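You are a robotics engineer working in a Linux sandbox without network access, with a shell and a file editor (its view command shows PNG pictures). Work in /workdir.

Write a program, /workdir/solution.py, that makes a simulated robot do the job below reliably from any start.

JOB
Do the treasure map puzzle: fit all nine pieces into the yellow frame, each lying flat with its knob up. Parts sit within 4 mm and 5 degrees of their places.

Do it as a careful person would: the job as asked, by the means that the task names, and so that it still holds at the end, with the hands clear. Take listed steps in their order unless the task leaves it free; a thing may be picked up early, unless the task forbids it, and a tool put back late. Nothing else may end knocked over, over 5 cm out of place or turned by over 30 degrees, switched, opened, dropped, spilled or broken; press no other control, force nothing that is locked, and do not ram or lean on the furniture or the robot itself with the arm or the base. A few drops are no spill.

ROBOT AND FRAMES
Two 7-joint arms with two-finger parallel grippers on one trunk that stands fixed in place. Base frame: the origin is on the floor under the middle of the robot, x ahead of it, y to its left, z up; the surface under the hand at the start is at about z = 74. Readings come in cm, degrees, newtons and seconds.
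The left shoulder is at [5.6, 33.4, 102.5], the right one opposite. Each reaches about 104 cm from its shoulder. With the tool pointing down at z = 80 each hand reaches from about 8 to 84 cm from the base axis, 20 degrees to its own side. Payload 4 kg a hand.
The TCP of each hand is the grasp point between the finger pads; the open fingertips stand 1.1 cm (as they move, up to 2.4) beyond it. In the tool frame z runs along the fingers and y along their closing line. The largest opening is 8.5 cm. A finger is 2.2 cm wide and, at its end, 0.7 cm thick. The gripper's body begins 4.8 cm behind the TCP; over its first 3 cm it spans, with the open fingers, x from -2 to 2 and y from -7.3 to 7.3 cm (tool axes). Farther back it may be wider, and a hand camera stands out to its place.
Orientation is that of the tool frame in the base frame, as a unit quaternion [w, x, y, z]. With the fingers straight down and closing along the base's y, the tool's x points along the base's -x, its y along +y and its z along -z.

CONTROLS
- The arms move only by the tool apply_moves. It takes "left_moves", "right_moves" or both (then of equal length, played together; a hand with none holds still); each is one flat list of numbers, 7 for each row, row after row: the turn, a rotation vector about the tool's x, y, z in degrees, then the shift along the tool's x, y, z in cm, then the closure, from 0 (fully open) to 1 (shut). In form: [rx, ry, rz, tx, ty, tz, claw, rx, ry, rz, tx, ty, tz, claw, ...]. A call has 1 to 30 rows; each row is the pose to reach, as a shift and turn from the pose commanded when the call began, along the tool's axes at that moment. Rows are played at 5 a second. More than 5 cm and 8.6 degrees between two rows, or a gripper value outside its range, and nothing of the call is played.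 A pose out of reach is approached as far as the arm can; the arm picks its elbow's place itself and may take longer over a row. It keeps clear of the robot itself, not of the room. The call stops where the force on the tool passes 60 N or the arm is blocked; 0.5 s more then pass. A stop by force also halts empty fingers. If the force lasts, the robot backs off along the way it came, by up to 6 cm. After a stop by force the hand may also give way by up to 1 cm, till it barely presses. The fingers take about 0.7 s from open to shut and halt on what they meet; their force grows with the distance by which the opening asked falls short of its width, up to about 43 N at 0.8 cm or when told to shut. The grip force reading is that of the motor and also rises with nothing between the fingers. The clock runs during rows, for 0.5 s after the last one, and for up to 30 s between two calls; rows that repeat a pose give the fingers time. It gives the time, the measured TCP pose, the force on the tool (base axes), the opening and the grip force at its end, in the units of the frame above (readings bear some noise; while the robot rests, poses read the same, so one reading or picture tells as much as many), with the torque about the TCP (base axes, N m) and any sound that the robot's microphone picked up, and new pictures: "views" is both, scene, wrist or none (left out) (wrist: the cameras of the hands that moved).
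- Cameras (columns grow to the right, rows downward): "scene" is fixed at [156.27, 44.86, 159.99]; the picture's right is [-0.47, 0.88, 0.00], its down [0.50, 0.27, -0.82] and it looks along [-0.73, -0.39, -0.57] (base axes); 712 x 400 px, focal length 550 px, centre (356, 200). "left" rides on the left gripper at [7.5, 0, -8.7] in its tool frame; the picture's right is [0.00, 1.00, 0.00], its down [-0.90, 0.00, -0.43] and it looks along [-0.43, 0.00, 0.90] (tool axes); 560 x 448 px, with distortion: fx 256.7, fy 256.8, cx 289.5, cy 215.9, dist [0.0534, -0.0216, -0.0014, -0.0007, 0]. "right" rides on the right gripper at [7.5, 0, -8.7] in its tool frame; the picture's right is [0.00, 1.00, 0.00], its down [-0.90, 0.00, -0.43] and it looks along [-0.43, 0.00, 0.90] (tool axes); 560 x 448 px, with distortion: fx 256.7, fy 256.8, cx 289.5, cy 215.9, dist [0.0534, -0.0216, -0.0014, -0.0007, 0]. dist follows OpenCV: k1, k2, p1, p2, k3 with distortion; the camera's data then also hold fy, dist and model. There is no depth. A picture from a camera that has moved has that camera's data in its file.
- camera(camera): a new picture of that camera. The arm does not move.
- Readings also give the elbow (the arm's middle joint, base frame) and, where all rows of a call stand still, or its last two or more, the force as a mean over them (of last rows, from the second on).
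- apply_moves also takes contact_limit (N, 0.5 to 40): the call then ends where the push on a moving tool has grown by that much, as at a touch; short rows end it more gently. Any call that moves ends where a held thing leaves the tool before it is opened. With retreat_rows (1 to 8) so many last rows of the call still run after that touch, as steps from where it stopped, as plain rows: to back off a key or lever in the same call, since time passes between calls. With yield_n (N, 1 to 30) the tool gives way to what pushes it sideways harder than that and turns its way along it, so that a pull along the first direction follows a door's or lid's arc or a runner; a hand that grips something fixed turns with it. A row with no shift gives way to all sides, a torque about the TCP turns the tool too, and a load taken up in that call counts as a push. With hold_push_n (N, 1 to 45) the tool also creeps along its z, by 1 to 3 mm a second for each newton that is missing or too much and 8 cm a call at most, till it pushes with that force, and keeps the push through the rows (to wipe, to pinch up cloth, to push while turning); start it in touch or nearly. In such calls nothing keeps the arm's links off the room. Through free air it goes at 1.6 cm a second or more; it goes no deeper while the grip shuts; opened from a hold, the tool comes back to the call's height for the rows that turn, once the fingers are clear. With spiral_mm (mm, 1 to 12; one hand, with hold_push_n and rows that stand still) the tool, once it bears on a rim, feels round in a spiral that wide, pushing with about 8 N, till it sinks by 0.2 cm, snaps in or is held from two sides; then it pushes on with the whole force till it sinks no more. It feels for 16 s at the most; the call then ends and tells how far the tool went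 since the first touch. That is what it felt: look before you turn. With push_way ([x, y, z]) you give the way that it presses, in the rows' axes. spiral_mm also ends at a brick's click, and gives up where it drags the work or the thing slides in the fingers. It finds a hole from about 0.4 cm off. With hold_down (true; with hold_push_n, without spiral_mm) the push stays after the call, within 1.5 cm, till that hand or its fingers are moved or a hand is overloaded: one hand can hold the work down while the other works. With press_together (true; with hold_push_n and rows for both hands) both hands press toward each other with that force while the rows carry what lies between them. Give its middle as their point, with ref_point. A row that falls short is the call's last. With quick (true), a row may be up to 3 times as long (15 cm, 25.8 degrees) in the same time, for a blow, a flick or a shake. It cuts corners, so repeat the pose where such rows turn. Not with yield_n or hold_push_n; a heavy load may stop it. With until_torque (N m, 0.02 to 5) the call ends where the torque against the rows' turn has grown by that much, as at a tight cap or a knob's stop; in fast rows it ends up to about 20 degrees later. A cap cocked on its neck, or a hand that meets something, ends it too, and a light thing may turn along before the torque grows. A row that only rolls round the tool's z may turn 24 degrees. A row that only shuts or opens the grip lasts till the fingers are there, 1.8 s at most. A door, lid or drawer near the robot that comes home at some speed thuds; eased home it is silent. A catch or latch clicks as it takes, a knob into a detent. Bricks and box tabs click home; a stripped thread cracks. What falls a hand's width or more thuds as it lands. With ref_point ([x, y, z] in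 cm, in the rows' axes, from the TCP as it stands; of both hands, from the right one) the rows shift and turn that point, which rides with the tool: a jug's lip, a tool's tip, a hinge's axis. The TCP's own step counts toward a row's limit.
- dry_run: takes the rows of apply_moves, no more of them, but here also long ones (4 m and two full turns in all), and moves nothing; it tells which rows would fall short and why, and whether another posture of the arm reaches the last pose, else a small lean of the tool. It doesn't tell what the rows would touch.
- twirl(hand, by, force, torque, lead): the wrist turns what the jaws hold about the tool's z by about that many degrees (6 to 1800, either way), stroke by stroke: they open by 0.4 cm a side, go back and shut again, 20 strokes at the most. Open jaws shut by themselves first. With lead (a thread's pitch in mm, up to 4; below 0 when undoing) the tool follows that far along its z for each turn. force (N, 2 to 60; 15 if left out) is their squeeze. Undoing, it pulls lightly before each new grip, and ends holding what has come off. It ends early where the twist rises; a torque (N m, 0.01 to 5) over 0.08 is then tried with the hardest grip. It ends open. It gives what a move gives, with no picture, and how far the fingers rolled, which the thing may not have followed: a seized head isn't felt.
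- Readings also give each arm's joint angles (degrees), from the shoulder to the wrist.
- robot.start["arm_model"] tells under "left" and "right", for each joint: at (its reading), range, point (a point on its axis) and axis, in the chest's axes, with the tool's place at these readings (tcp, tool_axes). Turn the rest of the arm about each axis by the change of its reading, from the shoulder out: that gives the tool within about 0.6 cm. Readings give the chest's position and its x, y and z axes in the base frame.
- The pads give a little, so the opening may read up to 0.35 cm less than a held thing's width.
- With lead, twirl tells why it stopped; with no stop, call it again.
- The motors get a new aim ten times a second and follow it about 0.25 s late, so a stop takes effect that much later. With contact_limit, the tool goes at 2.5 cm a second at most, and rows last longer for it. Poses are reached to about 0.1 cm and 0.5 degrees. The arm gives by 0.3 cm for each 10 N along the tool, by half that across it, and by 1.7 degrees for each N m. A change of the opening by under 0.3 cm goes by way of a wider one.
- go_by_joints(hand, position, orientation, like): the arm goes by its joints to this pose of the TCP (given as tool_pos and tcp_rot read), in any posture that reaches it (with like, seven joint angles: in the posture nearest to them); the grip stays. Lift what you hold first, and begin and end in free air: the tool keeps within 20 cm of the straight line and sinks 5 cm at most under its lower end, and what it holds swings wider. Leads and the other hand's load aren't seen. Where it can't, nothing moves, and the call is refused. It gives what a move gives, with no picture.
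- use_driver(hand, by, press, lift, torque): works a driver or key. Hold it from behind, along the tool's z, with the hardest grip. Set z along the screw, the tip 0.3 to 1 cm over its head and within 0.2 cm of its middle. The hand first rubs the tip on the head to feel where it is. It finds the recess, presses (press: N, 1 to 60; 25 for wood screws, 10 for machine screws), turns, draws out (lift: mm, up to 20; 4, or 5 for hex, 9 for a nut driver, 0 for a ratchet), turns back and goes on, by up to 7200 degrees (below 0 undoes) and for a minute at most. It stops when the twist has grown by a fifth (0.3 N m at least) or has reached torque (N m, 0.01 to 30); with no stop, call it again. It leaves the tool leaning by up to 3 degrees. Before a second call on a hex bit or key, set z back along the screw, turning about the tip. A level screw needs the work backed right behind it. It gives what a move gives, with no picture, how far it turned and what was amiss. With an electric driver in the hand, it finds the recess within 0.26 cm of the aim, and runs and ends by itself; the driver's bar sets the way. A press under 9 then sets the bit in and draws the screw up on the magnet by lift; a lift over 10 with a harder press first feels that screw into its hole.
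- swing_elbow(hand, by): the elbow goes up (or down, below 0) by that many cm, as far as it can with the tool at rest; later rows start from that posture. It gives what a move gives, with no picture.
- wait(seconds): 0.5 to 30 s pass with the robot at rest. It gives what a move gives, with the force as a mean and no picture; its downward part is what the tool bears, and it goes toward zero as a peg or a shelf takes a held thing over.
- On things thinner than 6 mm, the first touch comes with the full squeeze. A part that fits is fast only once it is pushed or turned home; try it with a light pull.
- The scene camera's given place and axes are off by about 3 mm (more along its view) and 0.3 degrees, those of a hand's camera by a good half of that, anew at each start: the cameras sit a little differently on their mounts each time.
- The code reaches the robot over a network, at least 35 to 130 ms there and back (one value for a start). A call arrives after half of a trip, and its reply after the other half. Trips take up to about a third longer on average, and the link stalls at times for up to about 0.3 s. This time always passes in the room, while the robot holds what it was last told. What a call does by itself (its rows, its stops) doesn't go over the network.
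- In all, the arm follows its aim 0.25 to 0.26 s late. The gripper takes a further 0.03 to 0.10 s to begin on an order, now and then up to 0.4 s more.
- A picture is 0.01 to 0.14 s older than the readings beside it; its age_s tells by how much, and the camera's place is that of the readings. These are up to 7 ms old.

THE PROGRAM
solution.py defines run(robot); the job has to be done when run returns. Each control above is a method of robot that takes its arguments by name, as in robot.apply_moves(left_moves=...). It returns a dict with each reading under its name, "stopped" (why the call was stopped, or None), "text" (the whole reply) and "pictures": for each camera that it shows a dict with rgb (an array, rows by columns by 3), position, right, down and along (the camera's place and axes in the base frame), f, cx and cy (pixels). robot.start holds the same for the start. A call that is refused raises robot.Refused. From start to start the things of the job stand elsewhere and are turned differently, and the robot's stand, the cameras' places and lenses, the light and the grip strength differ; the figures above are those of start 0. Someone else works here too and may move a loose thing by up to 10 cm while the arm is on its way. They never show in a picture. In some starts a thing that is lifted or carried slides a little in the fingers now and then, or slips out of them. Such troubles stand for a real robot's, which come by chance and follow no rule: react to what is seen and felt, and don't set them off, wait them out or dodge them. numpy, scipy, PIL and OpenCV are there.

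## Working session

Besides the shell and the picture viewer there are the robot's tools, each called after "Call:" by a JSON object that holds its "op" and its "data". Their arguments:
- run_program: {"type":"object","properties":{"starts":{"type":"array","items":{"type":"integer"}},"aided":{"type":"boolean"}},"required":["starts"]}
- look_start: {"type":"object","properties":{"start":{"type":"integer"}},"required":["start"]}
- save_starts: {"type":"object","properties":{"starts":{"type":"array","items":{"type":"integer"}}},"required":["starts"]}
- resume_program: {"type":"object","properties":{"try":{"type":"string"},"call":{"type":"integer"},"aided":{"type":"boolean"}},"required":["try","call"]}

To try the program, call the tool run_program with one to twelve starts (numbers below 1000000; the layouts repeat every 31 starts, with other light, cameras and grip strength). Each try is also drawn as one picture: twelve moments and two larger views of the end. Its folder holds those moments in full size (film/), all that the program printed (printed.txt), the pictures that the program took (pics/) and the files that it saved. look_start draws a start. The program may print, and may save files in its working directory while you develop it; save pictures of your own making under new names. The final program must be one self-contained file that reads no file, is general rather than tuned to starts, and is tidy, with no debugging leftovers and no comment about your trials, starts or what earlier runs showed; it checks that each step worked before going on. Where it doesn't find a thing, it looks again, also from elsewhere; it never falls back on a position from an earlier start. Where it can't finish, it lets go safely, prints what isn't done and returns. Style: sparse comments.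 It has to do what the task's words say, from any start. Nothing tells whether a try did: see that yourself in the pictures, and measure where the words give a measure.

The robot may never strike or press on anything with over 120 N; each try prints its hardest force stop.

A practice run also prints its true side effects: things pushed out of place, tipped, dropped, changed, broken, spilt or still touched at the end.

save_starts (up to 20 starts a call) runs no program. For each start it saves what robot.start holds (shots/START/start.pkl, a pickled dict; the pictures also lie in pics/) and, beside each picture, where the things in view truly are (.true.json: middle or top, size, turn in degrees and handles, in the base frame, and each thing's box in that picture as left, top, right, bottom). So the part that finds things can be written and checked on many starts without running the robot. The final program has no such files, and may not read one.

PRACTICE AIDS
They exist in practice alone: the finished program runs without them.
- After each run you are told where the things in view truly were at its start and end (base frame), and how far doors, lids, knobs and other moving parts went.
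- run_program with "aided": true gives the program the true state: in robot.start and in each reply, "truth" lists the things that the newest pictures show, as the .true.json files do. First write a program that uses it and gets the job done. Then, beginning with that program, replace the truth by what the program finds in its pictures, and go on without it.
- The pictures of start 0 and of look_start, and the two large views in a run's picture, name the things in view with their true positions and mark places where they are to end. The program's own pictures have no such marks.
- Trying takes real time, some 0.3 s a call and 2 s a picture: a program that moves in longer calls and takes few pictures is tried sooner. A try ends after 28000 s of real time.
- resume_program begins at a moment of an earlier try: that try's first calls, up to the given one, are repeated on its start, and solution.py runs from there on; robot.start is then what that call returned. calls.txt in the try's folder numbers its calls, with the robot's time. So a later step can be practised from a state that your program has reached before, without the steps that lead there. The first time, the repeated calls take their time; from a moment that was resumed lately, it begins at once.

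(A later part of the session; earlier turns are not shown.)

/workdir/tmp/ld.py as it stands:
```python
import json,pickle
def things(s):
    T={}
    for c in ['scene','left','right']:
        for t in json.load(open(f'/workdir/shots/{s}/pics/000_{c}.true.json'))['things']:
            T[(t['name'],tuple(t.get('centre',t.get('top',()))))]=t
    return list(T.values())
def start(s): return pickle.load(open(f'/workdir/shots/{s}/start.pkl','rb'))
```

View /workdir/tmp/a.jpg

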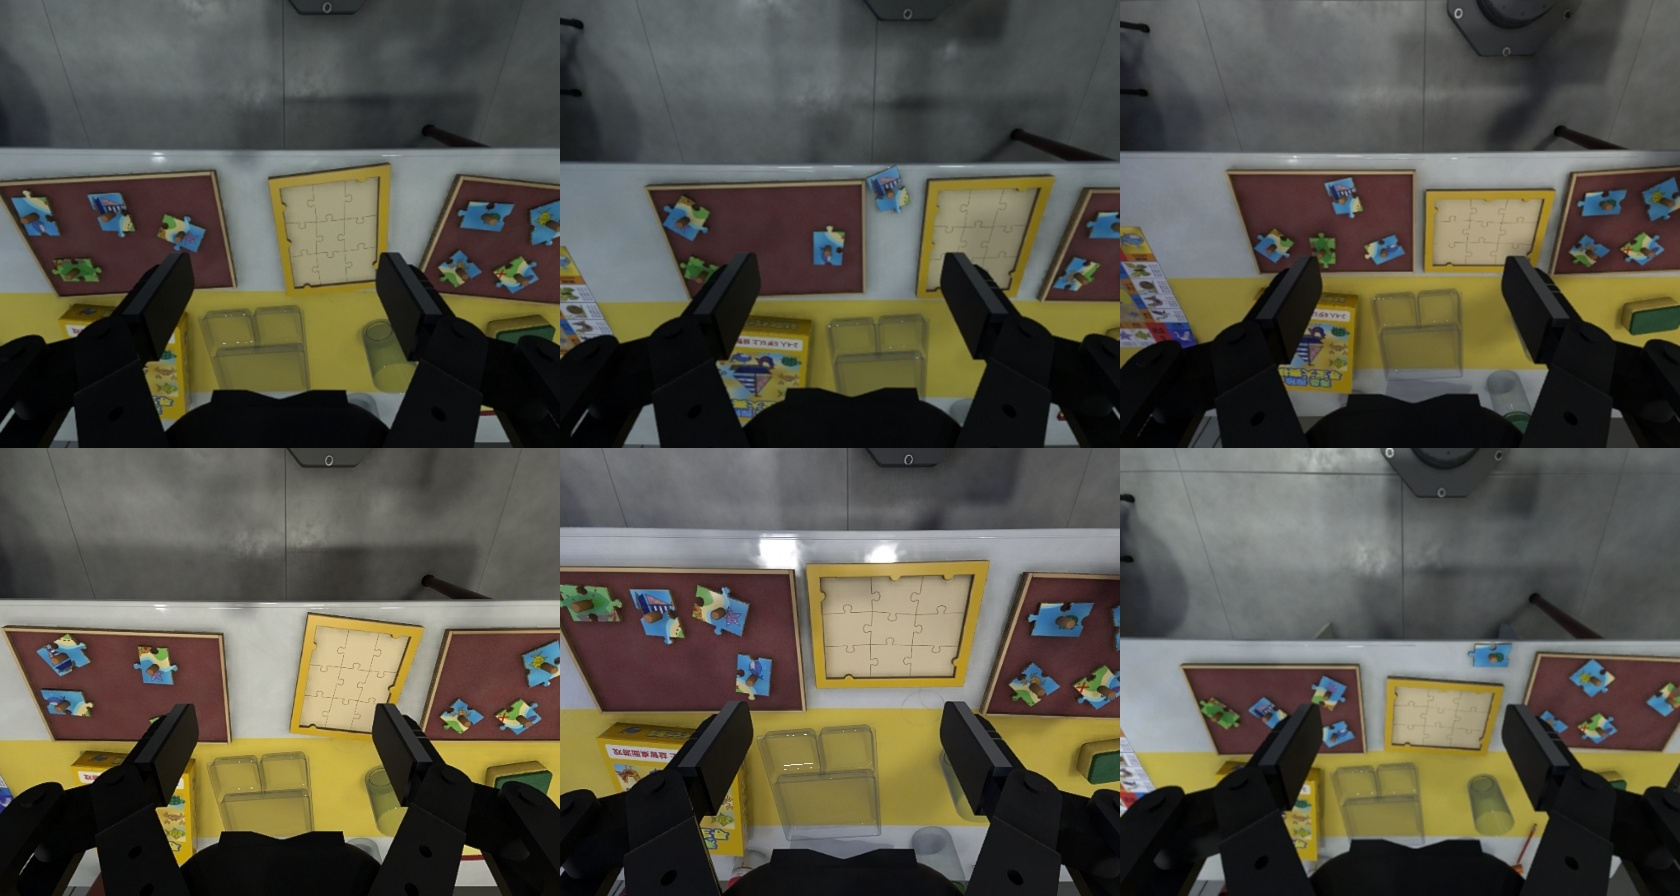

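```bash
cd /workdir; cat > tmp/base.py <<'E'
import numpy as np, pickle, cv2
from scipy.spatial.transform import Rotation as Rot
DOWN=np.array([[-1.,0,0],[0,1,0],[0,0,-1]])
def Rz(d): return Rot.from_euler('z',d,degrees=True).as_matrix()
def Ry(d): return Rot.from_euler('y',d,degrees=True).as_matrix()
class Arm:
    def __init__(s,robot,side):
        s.r=robot; s.side=side; s.last=robot.start; s.claw=0.; s.sync()
    def meas(s):
        q=s.last[s.side+'_tcp_rot']
        return np.array(s.last[s.side+'_tool_pos'],float),Rot.from_quat([q[1],q[2],q[3],q[0]]).as_matrix()
    def sync(s): s.p,s.R=s.meas()
    def go(s,p,R,claw=None,step=3.,turn=8.,hold=0,**kw):
        p=np.array(p,float)
        claw=s.claw if claw is None else claw
        rv=Rot.from_matrix(s.R.T@R).as_rotvec()
        n=max(1,int(np.ceil(max(np.linalg.norm(p-s.p)/step,np.degrees(np.linalg.norm(rv))/turn))))
        rows=[]
        for i in list(range(1,n+1))+[n]*hold:
            rows+=list(np.degrees(rv*i/n))+list(s.R.T@(p-s.p)*i/n)+[claw]
        s.last=s.r.apply_moves(**{s.side+'_moves':[float(x) for x in rows]},**kw)
        s.claw=claw
        if s.last['stopped']: print('STOP',s.last['stopped']); s.sync()
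        else: s.p,s.R=p,R
        return s.last
def save(name,rep):
    pickle.dump(rep,open(name+'.pkl','wb'))
E
cat tmp/base.py > solution.py; cat >> solution.py <<'E'
def run(robot):
    T=robot.start['truth']
    print(T)
    fr=[t for t in T if t['name']=='puzzle frame'][0]
    a=Arm(robot,'right')
    c=np.array(fr['centre'])
    k=0
    def look(a,target,h,yaw,tilt):
        nonlocal k
        R=Rz(yaw)@Ry(tilt)@DOWN
        cam=np.array([7.5,0,-8.7]); al=R@np.array([-0.43,0,0.903])
        p=np.array([target[0],target[1],75.2])-al*h-R@cam
        rep=a.go(p,R,views='wrist',hold=1)
        print(k,a.side,np.round(p,2),np.round(a.meas()[0]-p,2),np.round(np.degrees(Rot.from_matrix(a.meas()[1]@R.T).as_rotvec()),2),rep[a.side+'_joint angles'],rep['time'])
        save('v%02d'%k,rep); k+=1
        return rep
    rep=look(a,c+[2,0,0],22,0,0)
    print(rep['text']); print(rep.keys())
    look(a,c+[2,0,0],20,0,25)
    look(a,c+[2,0,0],16,0,25)
    for dx in (-5,5):
        for dy in (-4,4):
            look(a,c+[dx+1,dy,0],14.5,0,25)
    look(a,c,20,60,25)
    look(a,c,20,-60,25)
    P=[t for t in T if t['name']=='puzzle piece']
    for t in P:
        if t['centre'][1]<c[1]:
            print(t)
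            look(a,t['centre'],15,0,25)
            look(a,t['centre'],16,0,0)
    a.go(a.p+[0,0,10],a.R)
    a=Arm(robot,'left')
    for t in P:
        if t['centre'][1]>c[1]:
            print(t)
            look(a,t['centre'],15,0,25)
            look(a,t['centre'],16,0,0)
    a.go(a.p+[0,0,10],a.R)
E
```

```text
(no output)
```

Call:
{"op": "run_program", "data": {"starts": [0], "aided": true}}

```text
start 0: the program ran to its end; ended at 56 s after 29 calls; force stops 0; side effects: none; picture: runs/004_start0/film.png
truly, at the start (base frame, cm): puzzle frame middle [66.3, -5.9, 74.7], turned 7.0 degrees; puzzle piece middle [62.2, -38.8, 76.0], turned 3.0 degrees; puzzle piece middle [72.4, 14.8, 76.0], turned -132.0 degrees; puzzle piece middle [62.2, 15.9, 76.0], turned 83.0 degrees; puzzle piece middle [65.2, -29.4, 76.0], turned -117.0 degrees; puzzle piece middle [72.1, -47.4, 76.0], turned 94.0 degrees; puzzle piece middle [73.1, 24.7, 76.0], turned 43.0 degrees; puzzle piece middle [61.8, -49.7, 76.0], turned 179.0 degrees; puzzle piece middle [66.9, 34.6, 76.0], turned -96.0 degrees; puzzle piece middle [63.8, 26.1, 76.0], turned -157.0 degrees; puzzle tray middle [68.3, 25.3, 74.7], turned -97.0 degrees; spare puzzle tray middle [66.8, -38.0, 74.7], turned -87.0 degrees
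truly, at the end (base frame, cm): puzzle frame middle [66.3, -5.9, 74.7], turned 7.0 degrees; puzzle piece middle [62.6, -36.7, 76.0], turned 5.0 degrees; puzzle piece middle [72.4, 14.8, 76.0], turned -132.0 degrees; puzzle piece middle [62.2, 15.9, 76.0], turned 83.0 degrees; puzzle piece middle [65.2, -29.4, 76.0], turned -117.0 degrees; puzzle piece middle [72.1, -47.4, 76.0], turned 94.0 degrees; puzzle piece middle [73.1, 24.7, 76.0], turned 43.0 degrees; puzzle piece middle [61.8, -49.7, 76.0], turned 179.0 degrees; puzzle piece middle [66.9, 34.6, 76.0], turned -96.0 degrees; puzzle piece middle [63.8, 26.1, 76.0], turned -157.0 degrees; spare puzzle tray middle [66.8, -38.0, 74.7], turned -87.0 degrees; puzzle tray middle [68.3, 25.3, 74.7], turned -97.0 degrees; sponge middle [87.0, 30.0, 75.6]; game box lid middle [94.9, -43.4, 77.7], turned to -0.0 degrees (shut 0.0, open 150.0)
truly, parts that move: game box lid turns from 0 (shut) to 150 (open) degrees: -0 at the start, -0 to -0 on the way, -0 at the end
 77.3]}
13 right [ 75.1  -47.4   79.15] [-6.33 -3.81  1.19] [  0.34 -16.74  -0.07] [-28.7, 83.1, -86.8, 33.4, 82.6, 102.2, 175.2] 29.2
14 right [ 72.72 -47.4   80.95] [-6.6  -3.96  0.33] [  0.34 -16.44  -0.11] [-53.0, 82.3, -91.9, 82.0, 90.4, 78.4, 150.0] 30.9
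{'name': 'puzzle piece', 'centre': [61.8, -49.7, 76.0], 'size': [7.3, 4.9, 2.5], 'yaw': 179.0, 'tilt': 0, 'foot_top_z': [74.8, 77.3]}
15 right [ 64.8  -49.7   79.15] [-5.67 -3.88 -1.98] [  0.42 -16.74  -0.21] [-46.6, 84.0, -86.5, 65.7, 80.0, 97.0, 160.8] 32.5
16 right [ 62.42 -49.7   80.95] [-6.11 -3.95 -2.73] [  0.23 -16.44  -0.23] [-66.2, 84.3, -91.1, 100.9, 93.6, 76.5, 144.0] 34.1
{'name': 'puzzle piece', 'centre': [72.4, 14.8, 76.0], 'size': [6.4, 5.6, 2.5], 'yaw': -132.0, 'tilt': 0, 'foot_top_z': [74.8, 77.3]}
17 left [75.4  14.8  79.15] [-7.74  4.55  6.29] [ 0.05 -7.17  0.22] [9.8, 80.0, -50.7, 4.0, 45.9, 114.8, 165.7] 38.7
18 left [73.02 14.8  80.95] [-7.91  4.56  6.04] [ 0.23 -7.22  0.23] [-11.6, 56.6, -56.4, 73.0, 52.0, 68.8, 133.5] 40.9
{'name': 'puzzle piece', 'centre': [62.2, 15.9, 76.0], 'size': [7.4, 4.5, 2.5], 'yaw': 83.0, 'tilt': 0, 'foot_top_z': [74.8, 77.3]}
19 left [65.2  15.9  79.15] [-7.25  4.36  5.09] [ 0.14 -7.05  0.09] [-8.7, 65.8, -56.2, 58.9, 40.1, 91.5, 142.9] 42.5
20 left [62.82 15.9  80.95] [-7.73  4.47  4.81] [ 0.11 -7.11  0.11] [-18.1, 48.7, -58.4, 96.3, 53.1, 58.5, 121.7] 44.0
{'name': 'puzzle piece', 'centre': [73.1, 24.7, 76.0], 'size': [6.5, 6.7, 2.5], 'yaw': 43.0, 'tilt': 0, 'foot_top_z': [74.8, 77.3]}
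21 left [76.1  24.7  79.15] [-7.66  4.48  6.37] [ 0.   -7.28  0.  ] [-0.7, 77.7, -51.0, 12.0, 46.8, 112.2, 170.8] 46.6
22 left [73.72 24.7  80.95] [-7.79  4.49  6.22] [ 0.   -7.34  0.  ] [-22.7, 56.1, -57.5, 74.9, 51.5, 67.5, 143.1] 48.5
{'name': 'puzzle piece', 'centre': [66.9, 34.6, 76.0], 'size': [5.9, 6.0, 2.5], 'yaw': -96.0, 'tilt': 0, 'foot_top_z': [74.8, 77.3]}
23 left [69.9  34.6  79.15] [-7.62  4.59  5.55] [-0.36 -7.28 -0.04] [-21.6, 68.1, -53.4, 47.7, 44.1, 98.0, 164.7] 50.1
24 left [67.52 34.6  80.95] [-7.76  4.53  5.41] [-0.11 -7.22  0.  ] [-39.1, 52.1, -59.9, 89.0, 51.9, 61.1, 147.6] 51.8
{'name': 'puzzle piece', 'centre': [63.8, 26.1, 76.0], 'size': [7.5, 5.0, 2.5], 'yaw': -157.0, 'tilt': 0, 'foot_top_z': [74.8, 77.3]}
25 left [66.8  26.1  79.15] [-7.7   4.65  5.23] [-0.09 -7.05  0.14] [-18.3, 65.0, -54.8, 59.4, 41.2, 92.2, 152.7] 53.5
26 left [64.42 26.1  80.95] [-7.83  4.53  4.96] [ 0.   -7.22  0.34] [-31.1, 48.6, -58.9, 96.6, 52.1, 57.3, 134.6] 55.0
```

```bash
cd /workdir/runs/004_start0; ls . pics | head -80; cat printed.txt | cut -c1-250 | head -70; cat calls.txt | cut -c1-200 | head -20
```

```text
.:
calls.txt
film
film.png
pics
printed.txt
solution.py
v00.pkl
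v01.pkl
v02.pkl
v03.pkl
v04.pkl
v05.pkl
v06.pkl
v07.pkl
v08.pkl
v09.pkl
v10.pkl
v11.pkl
v12.pkl
v13.pkl
v14.pkl
v15.pkl
v16.pkl
v17.pkl
v18.pkl
v19.pkl
v20.pkl
v21.pkl
v22.pkl
v23.pkl
v24.pkl
v25.pkl
v26.pkl

pics:
000_left.json
000_left.png
000_right.json
000_right.png
000_scene.json
000_scene.png
001_right.json
001_right.png
002_right.json
002_right.png
003_right.json
003_right.png
005_right.json
005_right.png
006_right.json
006_right.png
007_right.json
007_right.png
008_right.json
008_right.png
010_right.json
010_right.png
011_right.json
011_right.png
013_right.json
013_right.png
014_right.json
014_right.png
015_right.json
015_right.png
017_right.json
017_right.png
018_right.json
018_right.png
020_right.json
020_right.png
021_right.json
021_right.png
022_right.json
022_right.png
025_left.json
025_left.png
026_left.json
026_left.png
[{'name': 'puzzle frame', 'centre': [66.3, -5.9, 74.7], 'size': [21.8, 17.2, 1.4], 'yaw': 7.0, 'tilt': 0, 'foot_top_z': [74.0, 75.4]}, {'name': 'puzzle piece', 'centre': [62.2, -38.8, 76.0], 'size': [7.1, 4.8, 2.5], 'yaw': 3.0, 'tilt': 0, 'foot_top_z
0 right [66.34 -5.9  86.37] [ 0.1   0.15 -0.23] [0.11 0.11 0.11] [13.9, 61.8, -32.6, 44.7, 28.7, 79.2, 143.5] 2.4
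time: 2.4
left_tool_pos: [48.54, 30.81, 101.32]
left_tcp_rot: [0.001, 0.0, 1.0, 0.0]
left_contact_force: [0.2, 0.0, 0.1]
left_ft_torque: [-0.01, 0.0, -0.01]
left_grip_width: 8.52
left_grasp_force: 0.0
left_joint angles: [-40.7, 35.8, -73.9, 89.8, 34.8, 80.7, 144.0]
left_elbow: [23.73, 49.7, 136.76]
right_tool_pos: [66.44, -5.75, 86.14]
right_tcp_rot: [-0.001, -0.001, 1.0, 0.001]
right_contact_force: [0.3, 0.6, -0.4]
right_ft_torque: [0.02, 0.0, 0.0]
right_grip_width: 8.51
right_grasp_force: 0.0
right_joint angles: [13.9, 61.8, -32.6, 44.7, 28.7, 79.2, 143.5]
right_elbow: [41.88, -24.89, 123.01]
right joints allow a turn about the tool's z of: [350.0, -40.0]
chest position: [-0.01, -0.01, 102.49]
chest axes: [[1.0, 0.0, 0.0], [0.0, 1.0, 0.0], [0.0, 0.0, 1.0]]
dict_keys(['stopped', 'text', 'time', 'left_tool_pos', 'left_tcp_rot', 'left_contact_force', 'left_ft_torque', 'left_grip_width', 'left_grasp_force', 'left_joint angles', 'left_elbow', 'right_tool_pos', 'right_tcp_rot', 'right_contact_force', 'right_
1 right [71.26 -5.9  84.15] [-3.11  0.06  1.4 ] [  0.11 -16.17  -0.02] [21.5, 78.9, -30.3, 2.5, 26.4, 107.1, 156.3] 4.0
2 right [71.29 -5.9  80.15] [-2.25 -0.07  1.4 ] [  0.36 -16.28   0.04] [21.3, 82.3, -29.2, 1.8, 25.4, 104.1, 157.3] 5.8
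3 right [65.3  -9.9  78.65] [-1.42 -0.39 -0.17] [  0.25 -16.17   0.06] [9.4, 66.9, -30.9, 48.6, 24.9, 77.8, 147.9] 7.6
4 right [65.3  -1.9  78.65] [-1.53  0.15 -0.05] [  0.11 -15.94  -0.02] [19.2, 72.5, -30.3, 33.9, 24.1, 85.2, 144.9] 9.0
5 right [75.3  -9.9  78.65] [-5.87  3.29  1.67] [  0.34 -16.28  -0.07] [20.8, 83.4, -28.5, 1.2, 24.9, 103.5, 158.0] 10.7
6 right [75.3  -1.9  78.65] [-5.93 -3.91  1.64] [  0.45 -16.62  -0.1 ] [21.2, 83.0, -28.5, 2.4, 24.7, 102.5, 157.2] 11.6
7 right [67.78 -3.34 84.15] [-7.22 -3.93 -0.94] [  0.59 -16.61  -0.18] [15.3, 69.6, -59.1, 54.7, 68.0, 95.7, 175.4] 14.1
8 right [67.78 -8.46 84.15] [-7.24 -4.05 -0.93] [  0.29 -16.68  -0.04] [-20.3, 61.2, -61.0, 84.3, 40.8, 50.0, 81.4] 17.8
{'name': 'puzzle piece', 'centre': [62.2, -38.8, 76.0], 'size': [7.1, 4.8, 2.5], 'yaw': 3.0, 'tilt': 0, 'foot_top_z': [74.8, 77.3]}
9 right [ 65.2  -38.8   79.15] [-5.79 -4.04 -1.95] [  0.36 -16.51   0.04] [-36.1, 70.5, -62.7, 72.5, 57.6, 79.2, 154.1] 20.8
10 right [ 62.82 -38.8   80.95] [-6.15 -4.01 -2.58] [  0.11 -16.44  -0.11] [-50.6, 60.0, -63.3, 107.8, 80.3, 47.1, 127.9] 22.4
{'name': 'puzzle piece', 'centre': [65.2, -29.4, 76.0], 'size': [6.3, 6.6, 2.5], 'yaw': -117.0, 'tilt': 0, 'foot_top_z': [74.8, 77.3]}
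11 right [ 68.2  -29.4   79.15] [-5.92 -3.73 -1.01] [  0.34 -16.51  -0.07] [-24.8, 71.2, -63.2, 66.7, 56.2, 81.6, 147.5] 24.2
12 right [ 65.82 -29.4   80.95] [-6.34 -3.91 -1.69] [  0.35 -16.68  -0.23] [-36.4, 58.4, -61.2, 104.5, 78.7, 48.6, 118.0] 25.8
{'name': 'puzzle piece', 'centre': [72.1, -47.4, 76.0], 'size': [7.9, 4.7, 2.5], 'yaw': 94.0, 'tilt': 0, 'foot_top_z': [74.8, 77.3]}
13 right [ 75.1  -47.4   79.15] [-6.33 -3.81  1.19] [  0.34 -16.74  -0.07] [-28.7, 83.1, -86.8, 33.4, 82.6, 102.2, 175.2] 29.2
14 right [ 72.72 -47.4   80.95] [-6.6  -3.96  0.33] [  0.34 -16.44  -0.11] [-53.0, 82.3, -91.9, 82.0, 90.4, 78.4, 150.0] 30.9
{'name': 'puzzle piece', 'centre': [61.8, -49.7, 76.0], 'size': [7.3, 4.9, 2.5], 'yaw': 179.0, 'tilt': 0, 'foot_top_z': [74.8, 77.3]}
15 right [ 64.8  -49.7   79.15] [-5.67 -3.88 -1.98] [  0.42 -16.74  -0.21] [-46.6, 84.0, -86.5, 65.7, 80.0, 97.0, 160.8] 32.5
16 right [ 62.42 -49.7   80.95] [-6.11 -3.95 -2.73] [  0.23 -16.44  -0.23] [-66.2, 84.3, -91.1, 100.9, 93.6, 76.5, 144.0] 34.1
{'name': 'puzzle piece', 'centre': [72.4, 14.8, 76.0], 'size': [6.4, 5.6, 2.5], 'yaw': -132.0, 'tilt': 0, 'foot_top_z': [74.8, 77.3]}
17 left [75.4  14.8  79.15] [-7.74  4.55  6.29] [ 0.05 -7.17  0.22] [9.8, 80.0, -50.7, 4.0, 45.9, 114.8, 165.7] 38.7
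18 left [73.02 14.8  80.95] [-7.91  4.56  6.04] [ 0.23 -7.22  0.23] [-11.6, 56.6, -56.4, 73.0, 52.0, 68.8, 133.5] 40.9
{'name': 'puzzle piece', 'centre': [62.2, 15.9, 76.0], 'size': [7.4, 4.5, 2.5], 'yaw': 83.0, 'tilt': 0, 'foot_top_z': [74.8, 77.3]}
19 left [65.2  15.9  79.15] [-7.25  4.36  5.09] [ 0.14 -7.05  0.09] [-8.7, 65.8, -56.2, 58.9, 40.1, 91.5, 142.9] 42.5
20 left [62.82 15.9  80.95] [-7.73  4.47  4.81] [ 0.11 -7.11  0.11] [-18.1, 48.7, -58.4, 96.3, 53.1, 58.5, 121.7] 44.0
{'name': 'puzzle piece', 'centre': [73.1, 24.7, 76.0], 'size': [6.5, 6.7, 2.5], 'yaw': 43.0, 'tilt': 0, 'foot_top_z': [74.8, 77.3]}
21 left [76.1  24.7  79.15] [-7.66  4.48  6.37] [ 0.   -7.28  0.  ] [-0.7, 77.7, -51.0, 12.0, 46.8, 112.2, 170.8] 46.6
22 left [73.72 24.7  80.95] [-7.79  4.49  6.22] [ 0.   -7.34  0.  ] [-22.7, 56.1, -57.5, 74.9, 51.5, 67.5, 143.1] 48.5
{'name': 'puzzle piece', 'centre': [66.9, 34.6, 76.0], 'size': [5.9, 6.0, 2.5], 'yaw': -96.0, 'tilt': 0, 'foot_top_z': [74.8, 77.3]}
23 left [69.9  34.6  79.15] [-7.62  4.59  5.55] [-0.36 -7.28 -0.04] [-21.6, 68.1, -53.4, 47.7, 44.1, 98.0, 164.7] 50.1
24 left [67.52 34.6  80.95] [-7.76  4.53  5.41] [-0.11 -7.22  0.  ] [-39.1, 52.1, -59.9, 89.0, 51.9, 61.1, 147.6] 51.8
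{'name': 'puzzle piece', 'centre': [63.8, 26.1, 76.0], 'size': [7.5, 5.0, 2.5], 'yaw': -157.0, 'tilt': 0, 'foot_top_z': [74.8, 77.3]}
25 left [66.8  26.1  79.15] [-7.7   4.65  5.23] [-0.09 -7.05  0.14] [-18.3, 65.0, -54.8, 59.4, 41.2, 92.2, 152.7] 53.5
26 left [64.42 26.1  80.95] [-7.83  4.53  4.96] [ 0.   -7.22  0.34] [-31.1, 48.6, -58.9, 96.6, 52.1, 57.3, 134.6] 55.0
1 2.4 s apply_moves
2 4.0 s apply_moves
3 5.8 s apply_moves
4 7.6 s apply_moves
5 9.0 s apply_moves
6 10.7 s apply_moves
7 11.6 s apply_moves
8 14.1 s apply_moves
9 17.8 s apply_moves
10 20.8 s apply_moves
11 22.4 s apply_moves
12 24.2 s apply_moves
13 25.8 s apply_moves
14 29.2 s apply_moves
15 30.9 s apply_moves
16 32.5 s apply_moves
17 34.1 s apply_moves
18 35.5 s apply_moves
19 38.7 s apply_moves
20 40.9 s apply_moves
```

View /workdir/runs/004_start0/film.png

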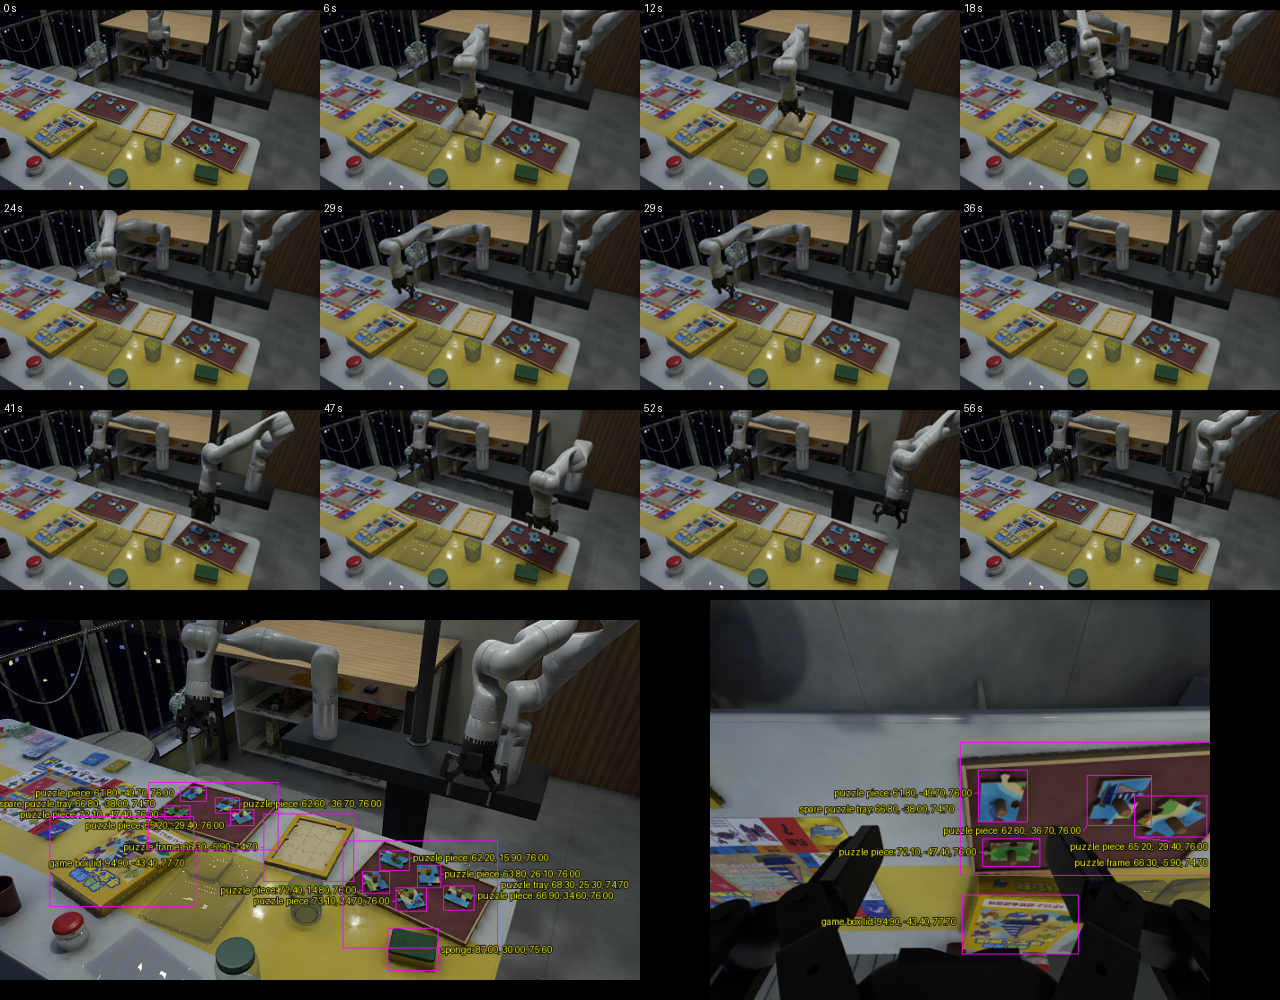

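```bash
cd /workdir; cat > tmp/vis.py <<'E'
import numpy as np, cv2, pickle
def project(c,P):
    d=np.asarray(P,float)-c['position']
    z=d@c['along']; x=d@c['right']/z; y=d@c['down']/z
    if 'dist' in c:
        k1,k2,p1,p2,k3=c['dist']; r=x*x+y*y; g=1+r*(k1+r*(k2+r*k3))
        x,y=x*g+2*p1*x*y+p2*(r+2*x*x),y*g+p1*(r+2*y*y)+2*p2*x*y
    return np.stack([c['f']*x+c['cx'],c.get('fy',c['f'])*y+c['cy']],-1)
def rect(c,cen,yaw,z,w,h,res):
    u,v=np.meshgrid((np.arange(int(w/res))+.5)*res-w/2,h/2-(np.arange(int(h/res))+.5)*res)
    a=np.radians(yaw)
    P=np.stack([cen[0]+u*np.cos(a)-v*np.sin(a),cen[1]+u*np.sin(a)+v*np.cos(a),0*u+z],-1)
    m=project(c,P).astype(np.float32)
    return cv2.remap(c['rgb'],m[...,0],m[...,1],cv2.INTER_CUBIC)
def ld(p): return pickle.load(open(p,'rb'))
def wr(p,im): cv2.imwrite(p,im[...,::-1] if im.ndim==3 else im)
E
python3 -c "
import sys; sys.path.insert(0,'tmp')
from vis import *
ims=[ld(f'runs/004_start0/v{k:02d}.pkl')['pictures']['right']['rgb'] for k in (0,2,3,4,9,11)]
wr('tmp/a.jpg',np.vstack([np.hstack(ims[:3]),np.hstack(ims[3:])]))
c=ld('runs/004_start0/v02.pkl')['pictures']['right']
wr('tmp/b.png',rect(c,(66.3,-5.9),7,74.8,24,19,0.02))
from ld import *
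print({tuple(sorted(tuple(t['size']) for t in things(s) if t['name']=='puzzle piece')) for s in range(31)})
"
```

```text
{((5.9, 6.0, 2.5), (6.3, 6.6, 2.5), (6.4, 5.6, 2.5), (6.5, 6.7, 2.5), (7.1, 4.8, 2.5), (7.3, 4.9, 2.5), (7.4, 4.5, 2.5), (7.5, 5.0, 2.5), (7.9, 4.7, 2.5))}
```

View /workdir/tmp/a.jpg

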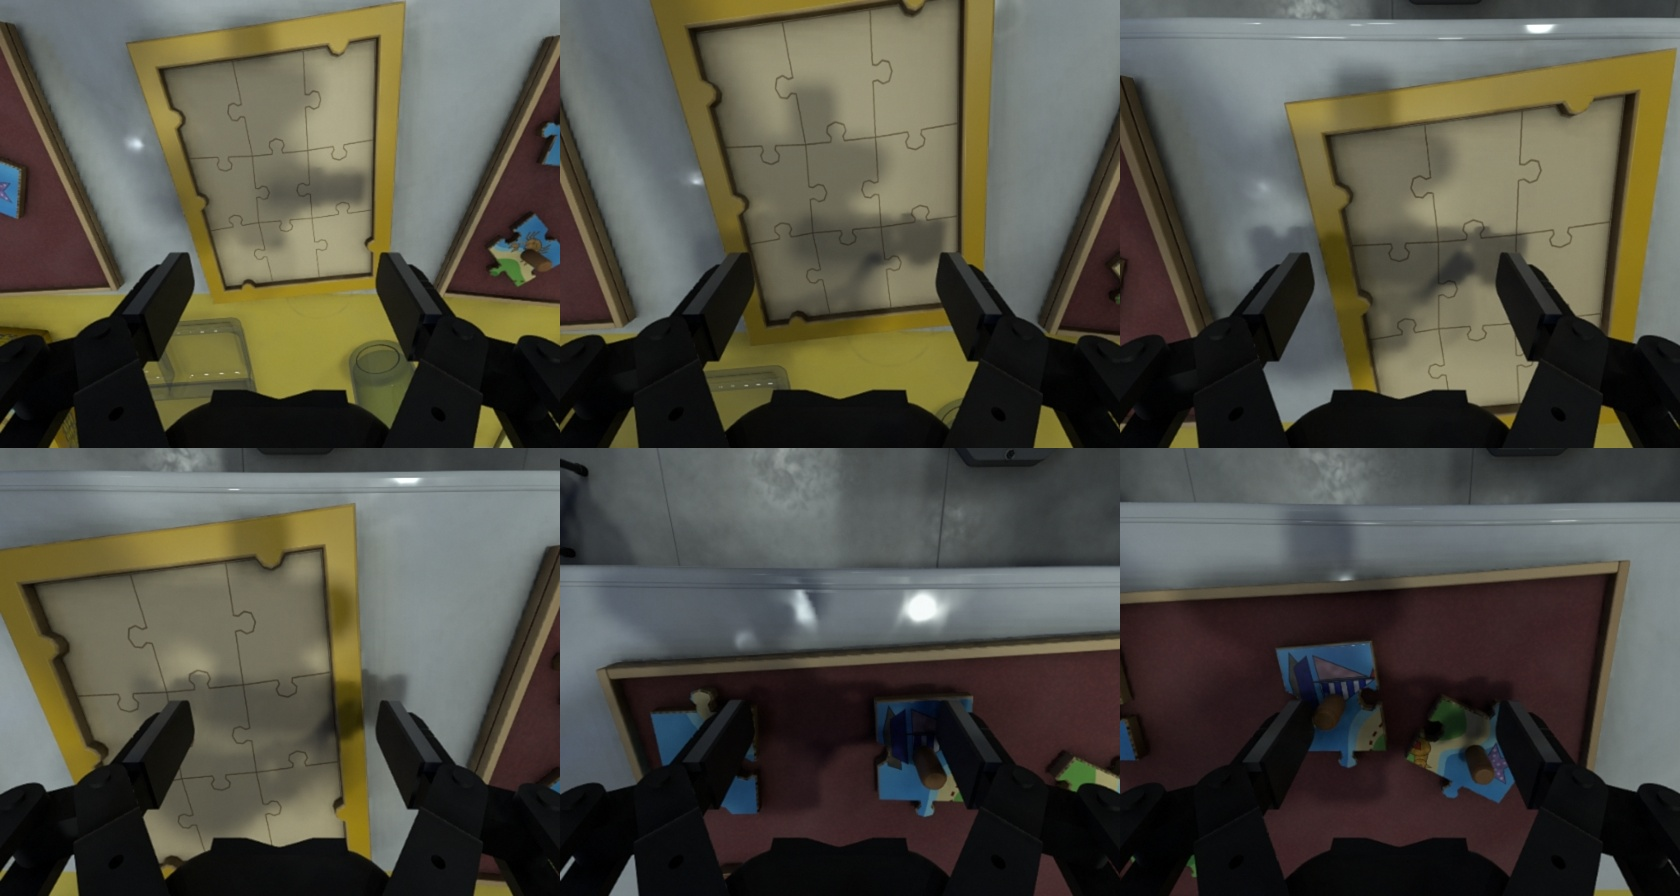

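View /workdir/tmp/b.png

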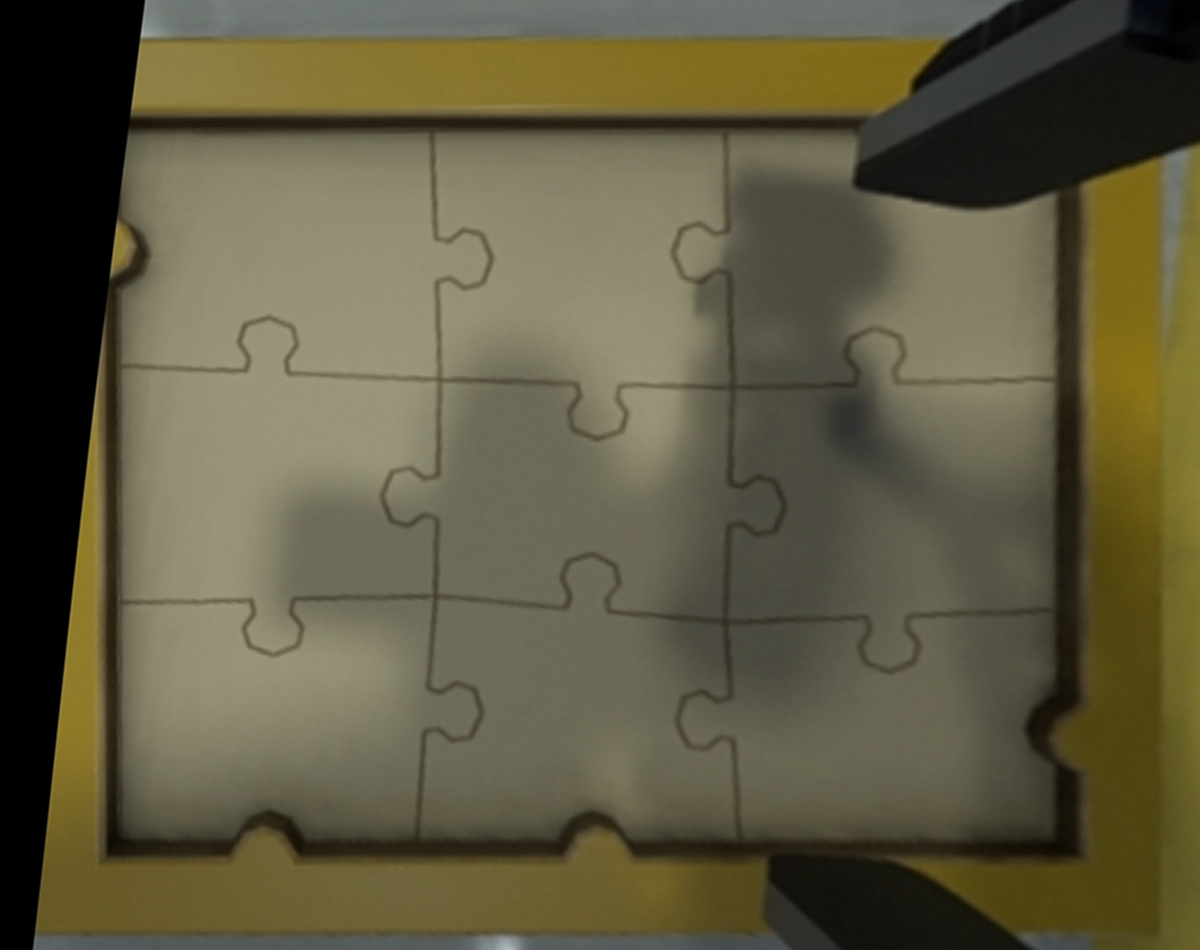

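```bash
cd /workdir; cat > tmp/base.py <<'E'
import numpy as np, pickle, cv2
from scipy.spatial.transform import Rotation as Rot
DOWN=np.array([[-1.,0,0],[0,1,0],[0,0,-1]])
def Rz(d): return Rot.from_euler('z',d,degrees=True).as_matrix()
def Ry(d): return Rot.from_euler('y',d,degrees=True).as_matrix()
def ori(yaw,tilt): return Rz(yaw)@Ry(tilt)@DOWN
class Arm:
    def __init__(s,robot,side):
        s.r=robot; s.side=side; s.last=robot.start; s.claw=0.; s.yaw=0.; s.tilt=0.
        s.sh=np.array([6,33 if side=='left' else -33,102.5])
    def meas(s):
        q=s.last[s.side+'_tcp_rot']
        return np.array(s.last[s.side+'_tool_pos'],float),Rot.from_quat([q[1],q[2],q[3],q[0]]).as_matrix()
    def stretch(s,p,yaw,tilt):
        return np.linalg.norm(np.array(p)-ori(yaw,tilt)[:,2]*30.95-s.sh)
    def go(s,p,yaw=None,tilt=None,claw=None,step=3.,turn=8.,hold=0,**kw):
        yaw=s.yaw if yaw is None else yaw; tilt=s.tilt if tilt is None else tilt
        p=np.array(p,float)
        claw=s.claw if claw is None else claw
        p0,R0=s.meas()
        n=max(1,int(np.ceil(max(np.linalg.norm(p-p0)/step,np.hypot(yaw-s.yaw,tilt-s.tilt)/(turn-.6)))))
        path=[(p0+(p-p0)*i/n,ori(s.yaw+(yaw-s.yaw)*i/n,s.tilt+(tilt-s.tilt)*i/n)) for i in list(range(1,n+1))+[n]*hold]
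        while path:
            part,path=path[:20],path[20:]
            p0,R0=s.meas()
            rows=[]
            for q,R in part:
                rows+=list(Rot.from_matrix(R0.T@R).as_rotvec(degrees=True))+list(R0.T@(q-p0))+[claw]
            k=dict(kw)
            if path: k.pop('views',None)
            s.last=s.r.apply_moves(**{s.side+'_moves':[float(x) for x in rows]},**k)
            if s.last['stopped']: print('STOP',s.last['stopped']); break
        s.claw=claw; s.yaw=yaw; s.tilt=tilt
        return s.last
    def rep(s,tag,p):
        q,R=s.meas()
        print(tag,s.side,np.round(p,2),'yaw',s.yaw,'tilt',s.tilt,'st %.1f'%s.stretch(p,s.yaw,s.tilt),'err',np.round(q-p,2),np.round(Rot.from_matrix(R@ori(s.yaw,s.tilt).T).as_rotvec(degrees=True),2),s.last[s.side+'_joint angles'],s.last[s.side+'_contact_force'],s.last[s.side+'_grip_width'],s.last['time'])
def save(name,rep):
    pickle.dump(rep,open(name+'.pkl','wb'))
E
cat tmp/base.py > solution.py; cat >> solution.py <<'E'
def run(robot):
    T=robot.start['truth']
    fr=[t for t in T if t['name']=='puzzle frame'][0]
    a=Arm(robot,'right')
    c=np.array(fr['centre'])
    k=0
    def look(a,target,z,yaw,tilt,off=0.):
        nonlocal k
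        R=ori(yaw,tilt)
        cam=R@np.array([7.5,0,-8.7]); al=R@np.array([-0.43,0,0.903])
        h=(z+cam[2]-75.2)/-al[2]
        p=np.array([target[0],target[1],75.2])-al*h-cam-R[:,0]*off
        if a.stretch(p,yaw,tilt)>71.5:
            print('skip',p,yaw,tilt); return
        rep=a.go(p,yaw,tilt,views='wrist',hold=1)
        a.rep(k,p)
        save('v%02d'%k,rep); k+=1
        return rep
    a.go([55,-20,92])
    for yaw,tilt in ((0,0),(0,20),(-90,0),(-90,20),(-180,0),(-180,20),(-270,20),(-270,0)):
        look(a,c,85,yaw,tilt,1)
    for dx in (-4,3):
        for dy in (-5,5):
            look(a,c+[dx,dy,0],81,-180,20,1)
    P=sorted([t for t in T if t['name']=='puzzle piece'],key=lambda t:t['centre'][1])
    for t in P[::-1]:
        if t['centre'][1]<c[1]:
            print(t)
            look(a,t['centre'],81,-180,20,1)
    for t in P:
        if t['centre'][1]<c[1]:
            print(t)
            look(a,t['centre'],81,0,20,1)
    a.go([50,-35,95],0,0)
    a=Arm(robot,'left')
    for yaw in (0,-180):
      for t in P:
        if t['centre'][1]>c[1]:
            print(t)
            look(a,t['centre'],81,yaw,20,1)
    a.go([50,35,95],-180,0)
    print(robot.dry_run(left_moves=[0,0,0,35,0,10,0]))
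    print(robot.dry_run(left_moves=[0,0,0,5,0,10,0, 0,0,170,5,0,10,0, 0,0,200,5,0,10,0]))
E
```

```text
(no output)
```

Call:
{"op": "run_program", "data": {"starts": [14], "aided": true}}

```text
start 14: the program crashed; ended at 55 s after 27 calls; force stops 0; side effects: none; picture: runs/005_start14/film.png
truly, at the start (base frame, cm): puzzle frame middle [54.7, -13.5, 74.7], turned -89.0 degrees; puzzle piece middle [52.9, -43.6, 76.0], turned 0.0 degrees; puzzle piece middle [63.3, 7.0, 76.0], turned -127.0 degrees; puzzle piece middle [53.0, 7.3, 76.0], turned 88.0 degrees; puzzle piece middle [51.9, -35.7, 76.0], turned -113.0 degrees; puzzle piece middle [51.1, -51.5, 76.0], turned -88.0 degrees; puzzle piece middle [63.2, 17.0, 76.0], turned 48.0 degrees; puzzle piece middle [61.8, -33.3, 76.0], turned -11.0 degrees; puzzle piece middle [64.0, 27.5, 76.0], turned 129.0 degrees; puzzle piece middle [53.9, 17.7, 76.0], turned -152.0 degrees; puzzle tray middle [58.4, 17.2, 74.7], turned -92.0 degrees; spare puzzle tray middle [57.4, -41.6, 74.7], turned -90.0 degrees; sponge middle [77.0, 25.0, 75.6]; tumbler middle [78.0, 0.0, 78.6], turned -90.0 degrees; clear game tray middle [84.0, -23.5, 75.3], turned -85.0 degrees
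truly, at the end (base frame, cm): puzzle frame middle [54.7, -13.5, 74.7], turned -89.0 degrees; puzzle piece middle [52.9, -43.6, 76.0], turned 0.0 degrees; puzzle piece middle [63.3, 7.0, 76.0], turned -127.0 degrees; puzzle piece middle [53.0, 7.3, 76.0], turned 88.0 degrees; puzzle piece middle [51.9, -35.7, 76.0], turned -113.0 degrees; puzzle piece middle [51.1, -51.5, 76.0], turned -88.0 degrees; puzzle piece middle [63.2, 17.0, 76.0], turned 48.0 degrees; puzzle piece middle [61.8, -33.3, 76.0], turned -11.0 degrees; puzzle piece middle [64.0, 27.5, 76.0], turned 129.0 degrees; puzzle piece middle [53.9, 17.7, 76.0], turned -152.0 degrees; puzzle tray middle [58.4, 17.2, 74.7], turned -92.0 degrees; sponge middle [77.0, 25.0, 75.6]; spare puzzle tray middle [57.4, -41.6, 74.7], turned -90.0 degrees; tumbler middle [78.0, 0.0, 78.6], turned -90.0 degrees; notepad middle [97.0, 25.0, 74.4], turned -86.0 degrees; clear game tray middle [84.0, -23.5, 75.3], turned -85.0 degrees
truly, parts that move: game box lid turns from 0 (shut) to 150 (open) degrees: -0 at the start, -0 to -0 on the way, -0 at the end
49.4] [-1.2, 0.4, -1.0] 8.53 43.9
{'name': 'puzzle piece', 'centre': [61.8, -33.3, 76.0], 'size': [7.3, 4.9, 2.5], 'yaw': -11.0, 'tilt': 0, 'foot_top_z': [74.8, 77.3]}
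19 right [ 65.23 -33.3   80.66] yaw 0 tilt 20 st 70.2 err [-0.01  0.06  0.  ] [ 0.34 -0.08 -0.06] [-12.3, 77.4, -59.3, 33.7, 51.5, 103.6, 163.3] [-0.8, 0.3, 0.0] 8.53 45.7
{'name': 'puzzle piece', 'centre': [63.3, 7.0, 76.0], 'size': [6.4, 5.6, 2.5], 'yaw': -127.0, 'tilt': 0, 'foot_top_z': [74.8, 77.3]}
skip [66.72982447  7.         80.65797986] 0 20
{'name': 'puzzle piece', 'centre': [53.0, 7.3, 76.0], 'size': [7.4, 4.5, 2.5], 'yaw': 88.0, 'tilt': 0, 'foot_top_z': [74.8, 77.3]}
20 left [56.43  7.3  80.66] yaw 0 tilt 20 st 66.6 err [-0.09  0.09  0.06] [ 0.11 -0.08 -0.02] [11.5, 66.1, -32.9, 50.2, 19.8, 86.9, 144.6] [0.4, 0.3, -0.2] 8.5 50.5
{'name': 'puzzle piece', 'centre': [63.2, 17.0, 76.0], 'size': [6.5, 6.7, 2.5], 'yaw': 48.0, 'tilt': 0, 'foot_top_z': [74.8, 77.3]}
skip [66.62982447 17.         80.65797986] 0 20
{'name': 'puzzle piece', 'centre': [53.9, 17.7, 76.0], 'size': [7.5, 5.0, 2.5], 'yaw': -152.0, 'tilt': 0, 'foot_top_z': [74.8, 77.3]}
21 left [57.33 17.7  80.66] yaw 0 tilt 20 st 64.2 err [ 0.19 -0.13 -0.14] [-0.25  0.15 -0.07] [1.0, 63.5, -32.8, 57.3, 21.4, 84.5, 152.0] [-0.3, 0.1, -0.1] 8.5 52.1
{'name': 'puzzle piece', 'centre': [64.0, 27.5, 76.0], 'size': [5.9, 6.0, 2.5], 'yaw': 129.0, 'tilt': 0, 'foot_top_z': [74.8, 77.3]}
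skip [67.42982447 27.5        80.65797986] 0 20
{'name': 'puzzle piece', 'centre': [63.3, 7.0, 76.0], 'size': [6.4, 5.6, 2.5], 'yaw': -127.0, 'tilt': 0, 'foot_top_z': [74.8, 77.3]}
Traceback (most recent call last):
  File "solution.py", line 79, in run
    look(a,t['centre'],81,yaw,20,1)
    ~~~~^^^^^^^^^^^^^^^^^^^^^^^^^^^
  File "solution.py", line 54, in look
    rep=a.go(p,yaw,tilt,views='wrist',hold=1)
  File "solution.py", line 31, in go
    s.last=s.r.apply_moves(**{s.side+'_moves':[float(x) for x in rows]},**k)
           ~~~~~~~~~~~~~~~^^^^^^^^^^^^^^^^^^^^^^^^^^^^^^^^^^^^^^^^^^^^^^^^^^
Refused: row 1 steps farther than a row can; nothing moved
```

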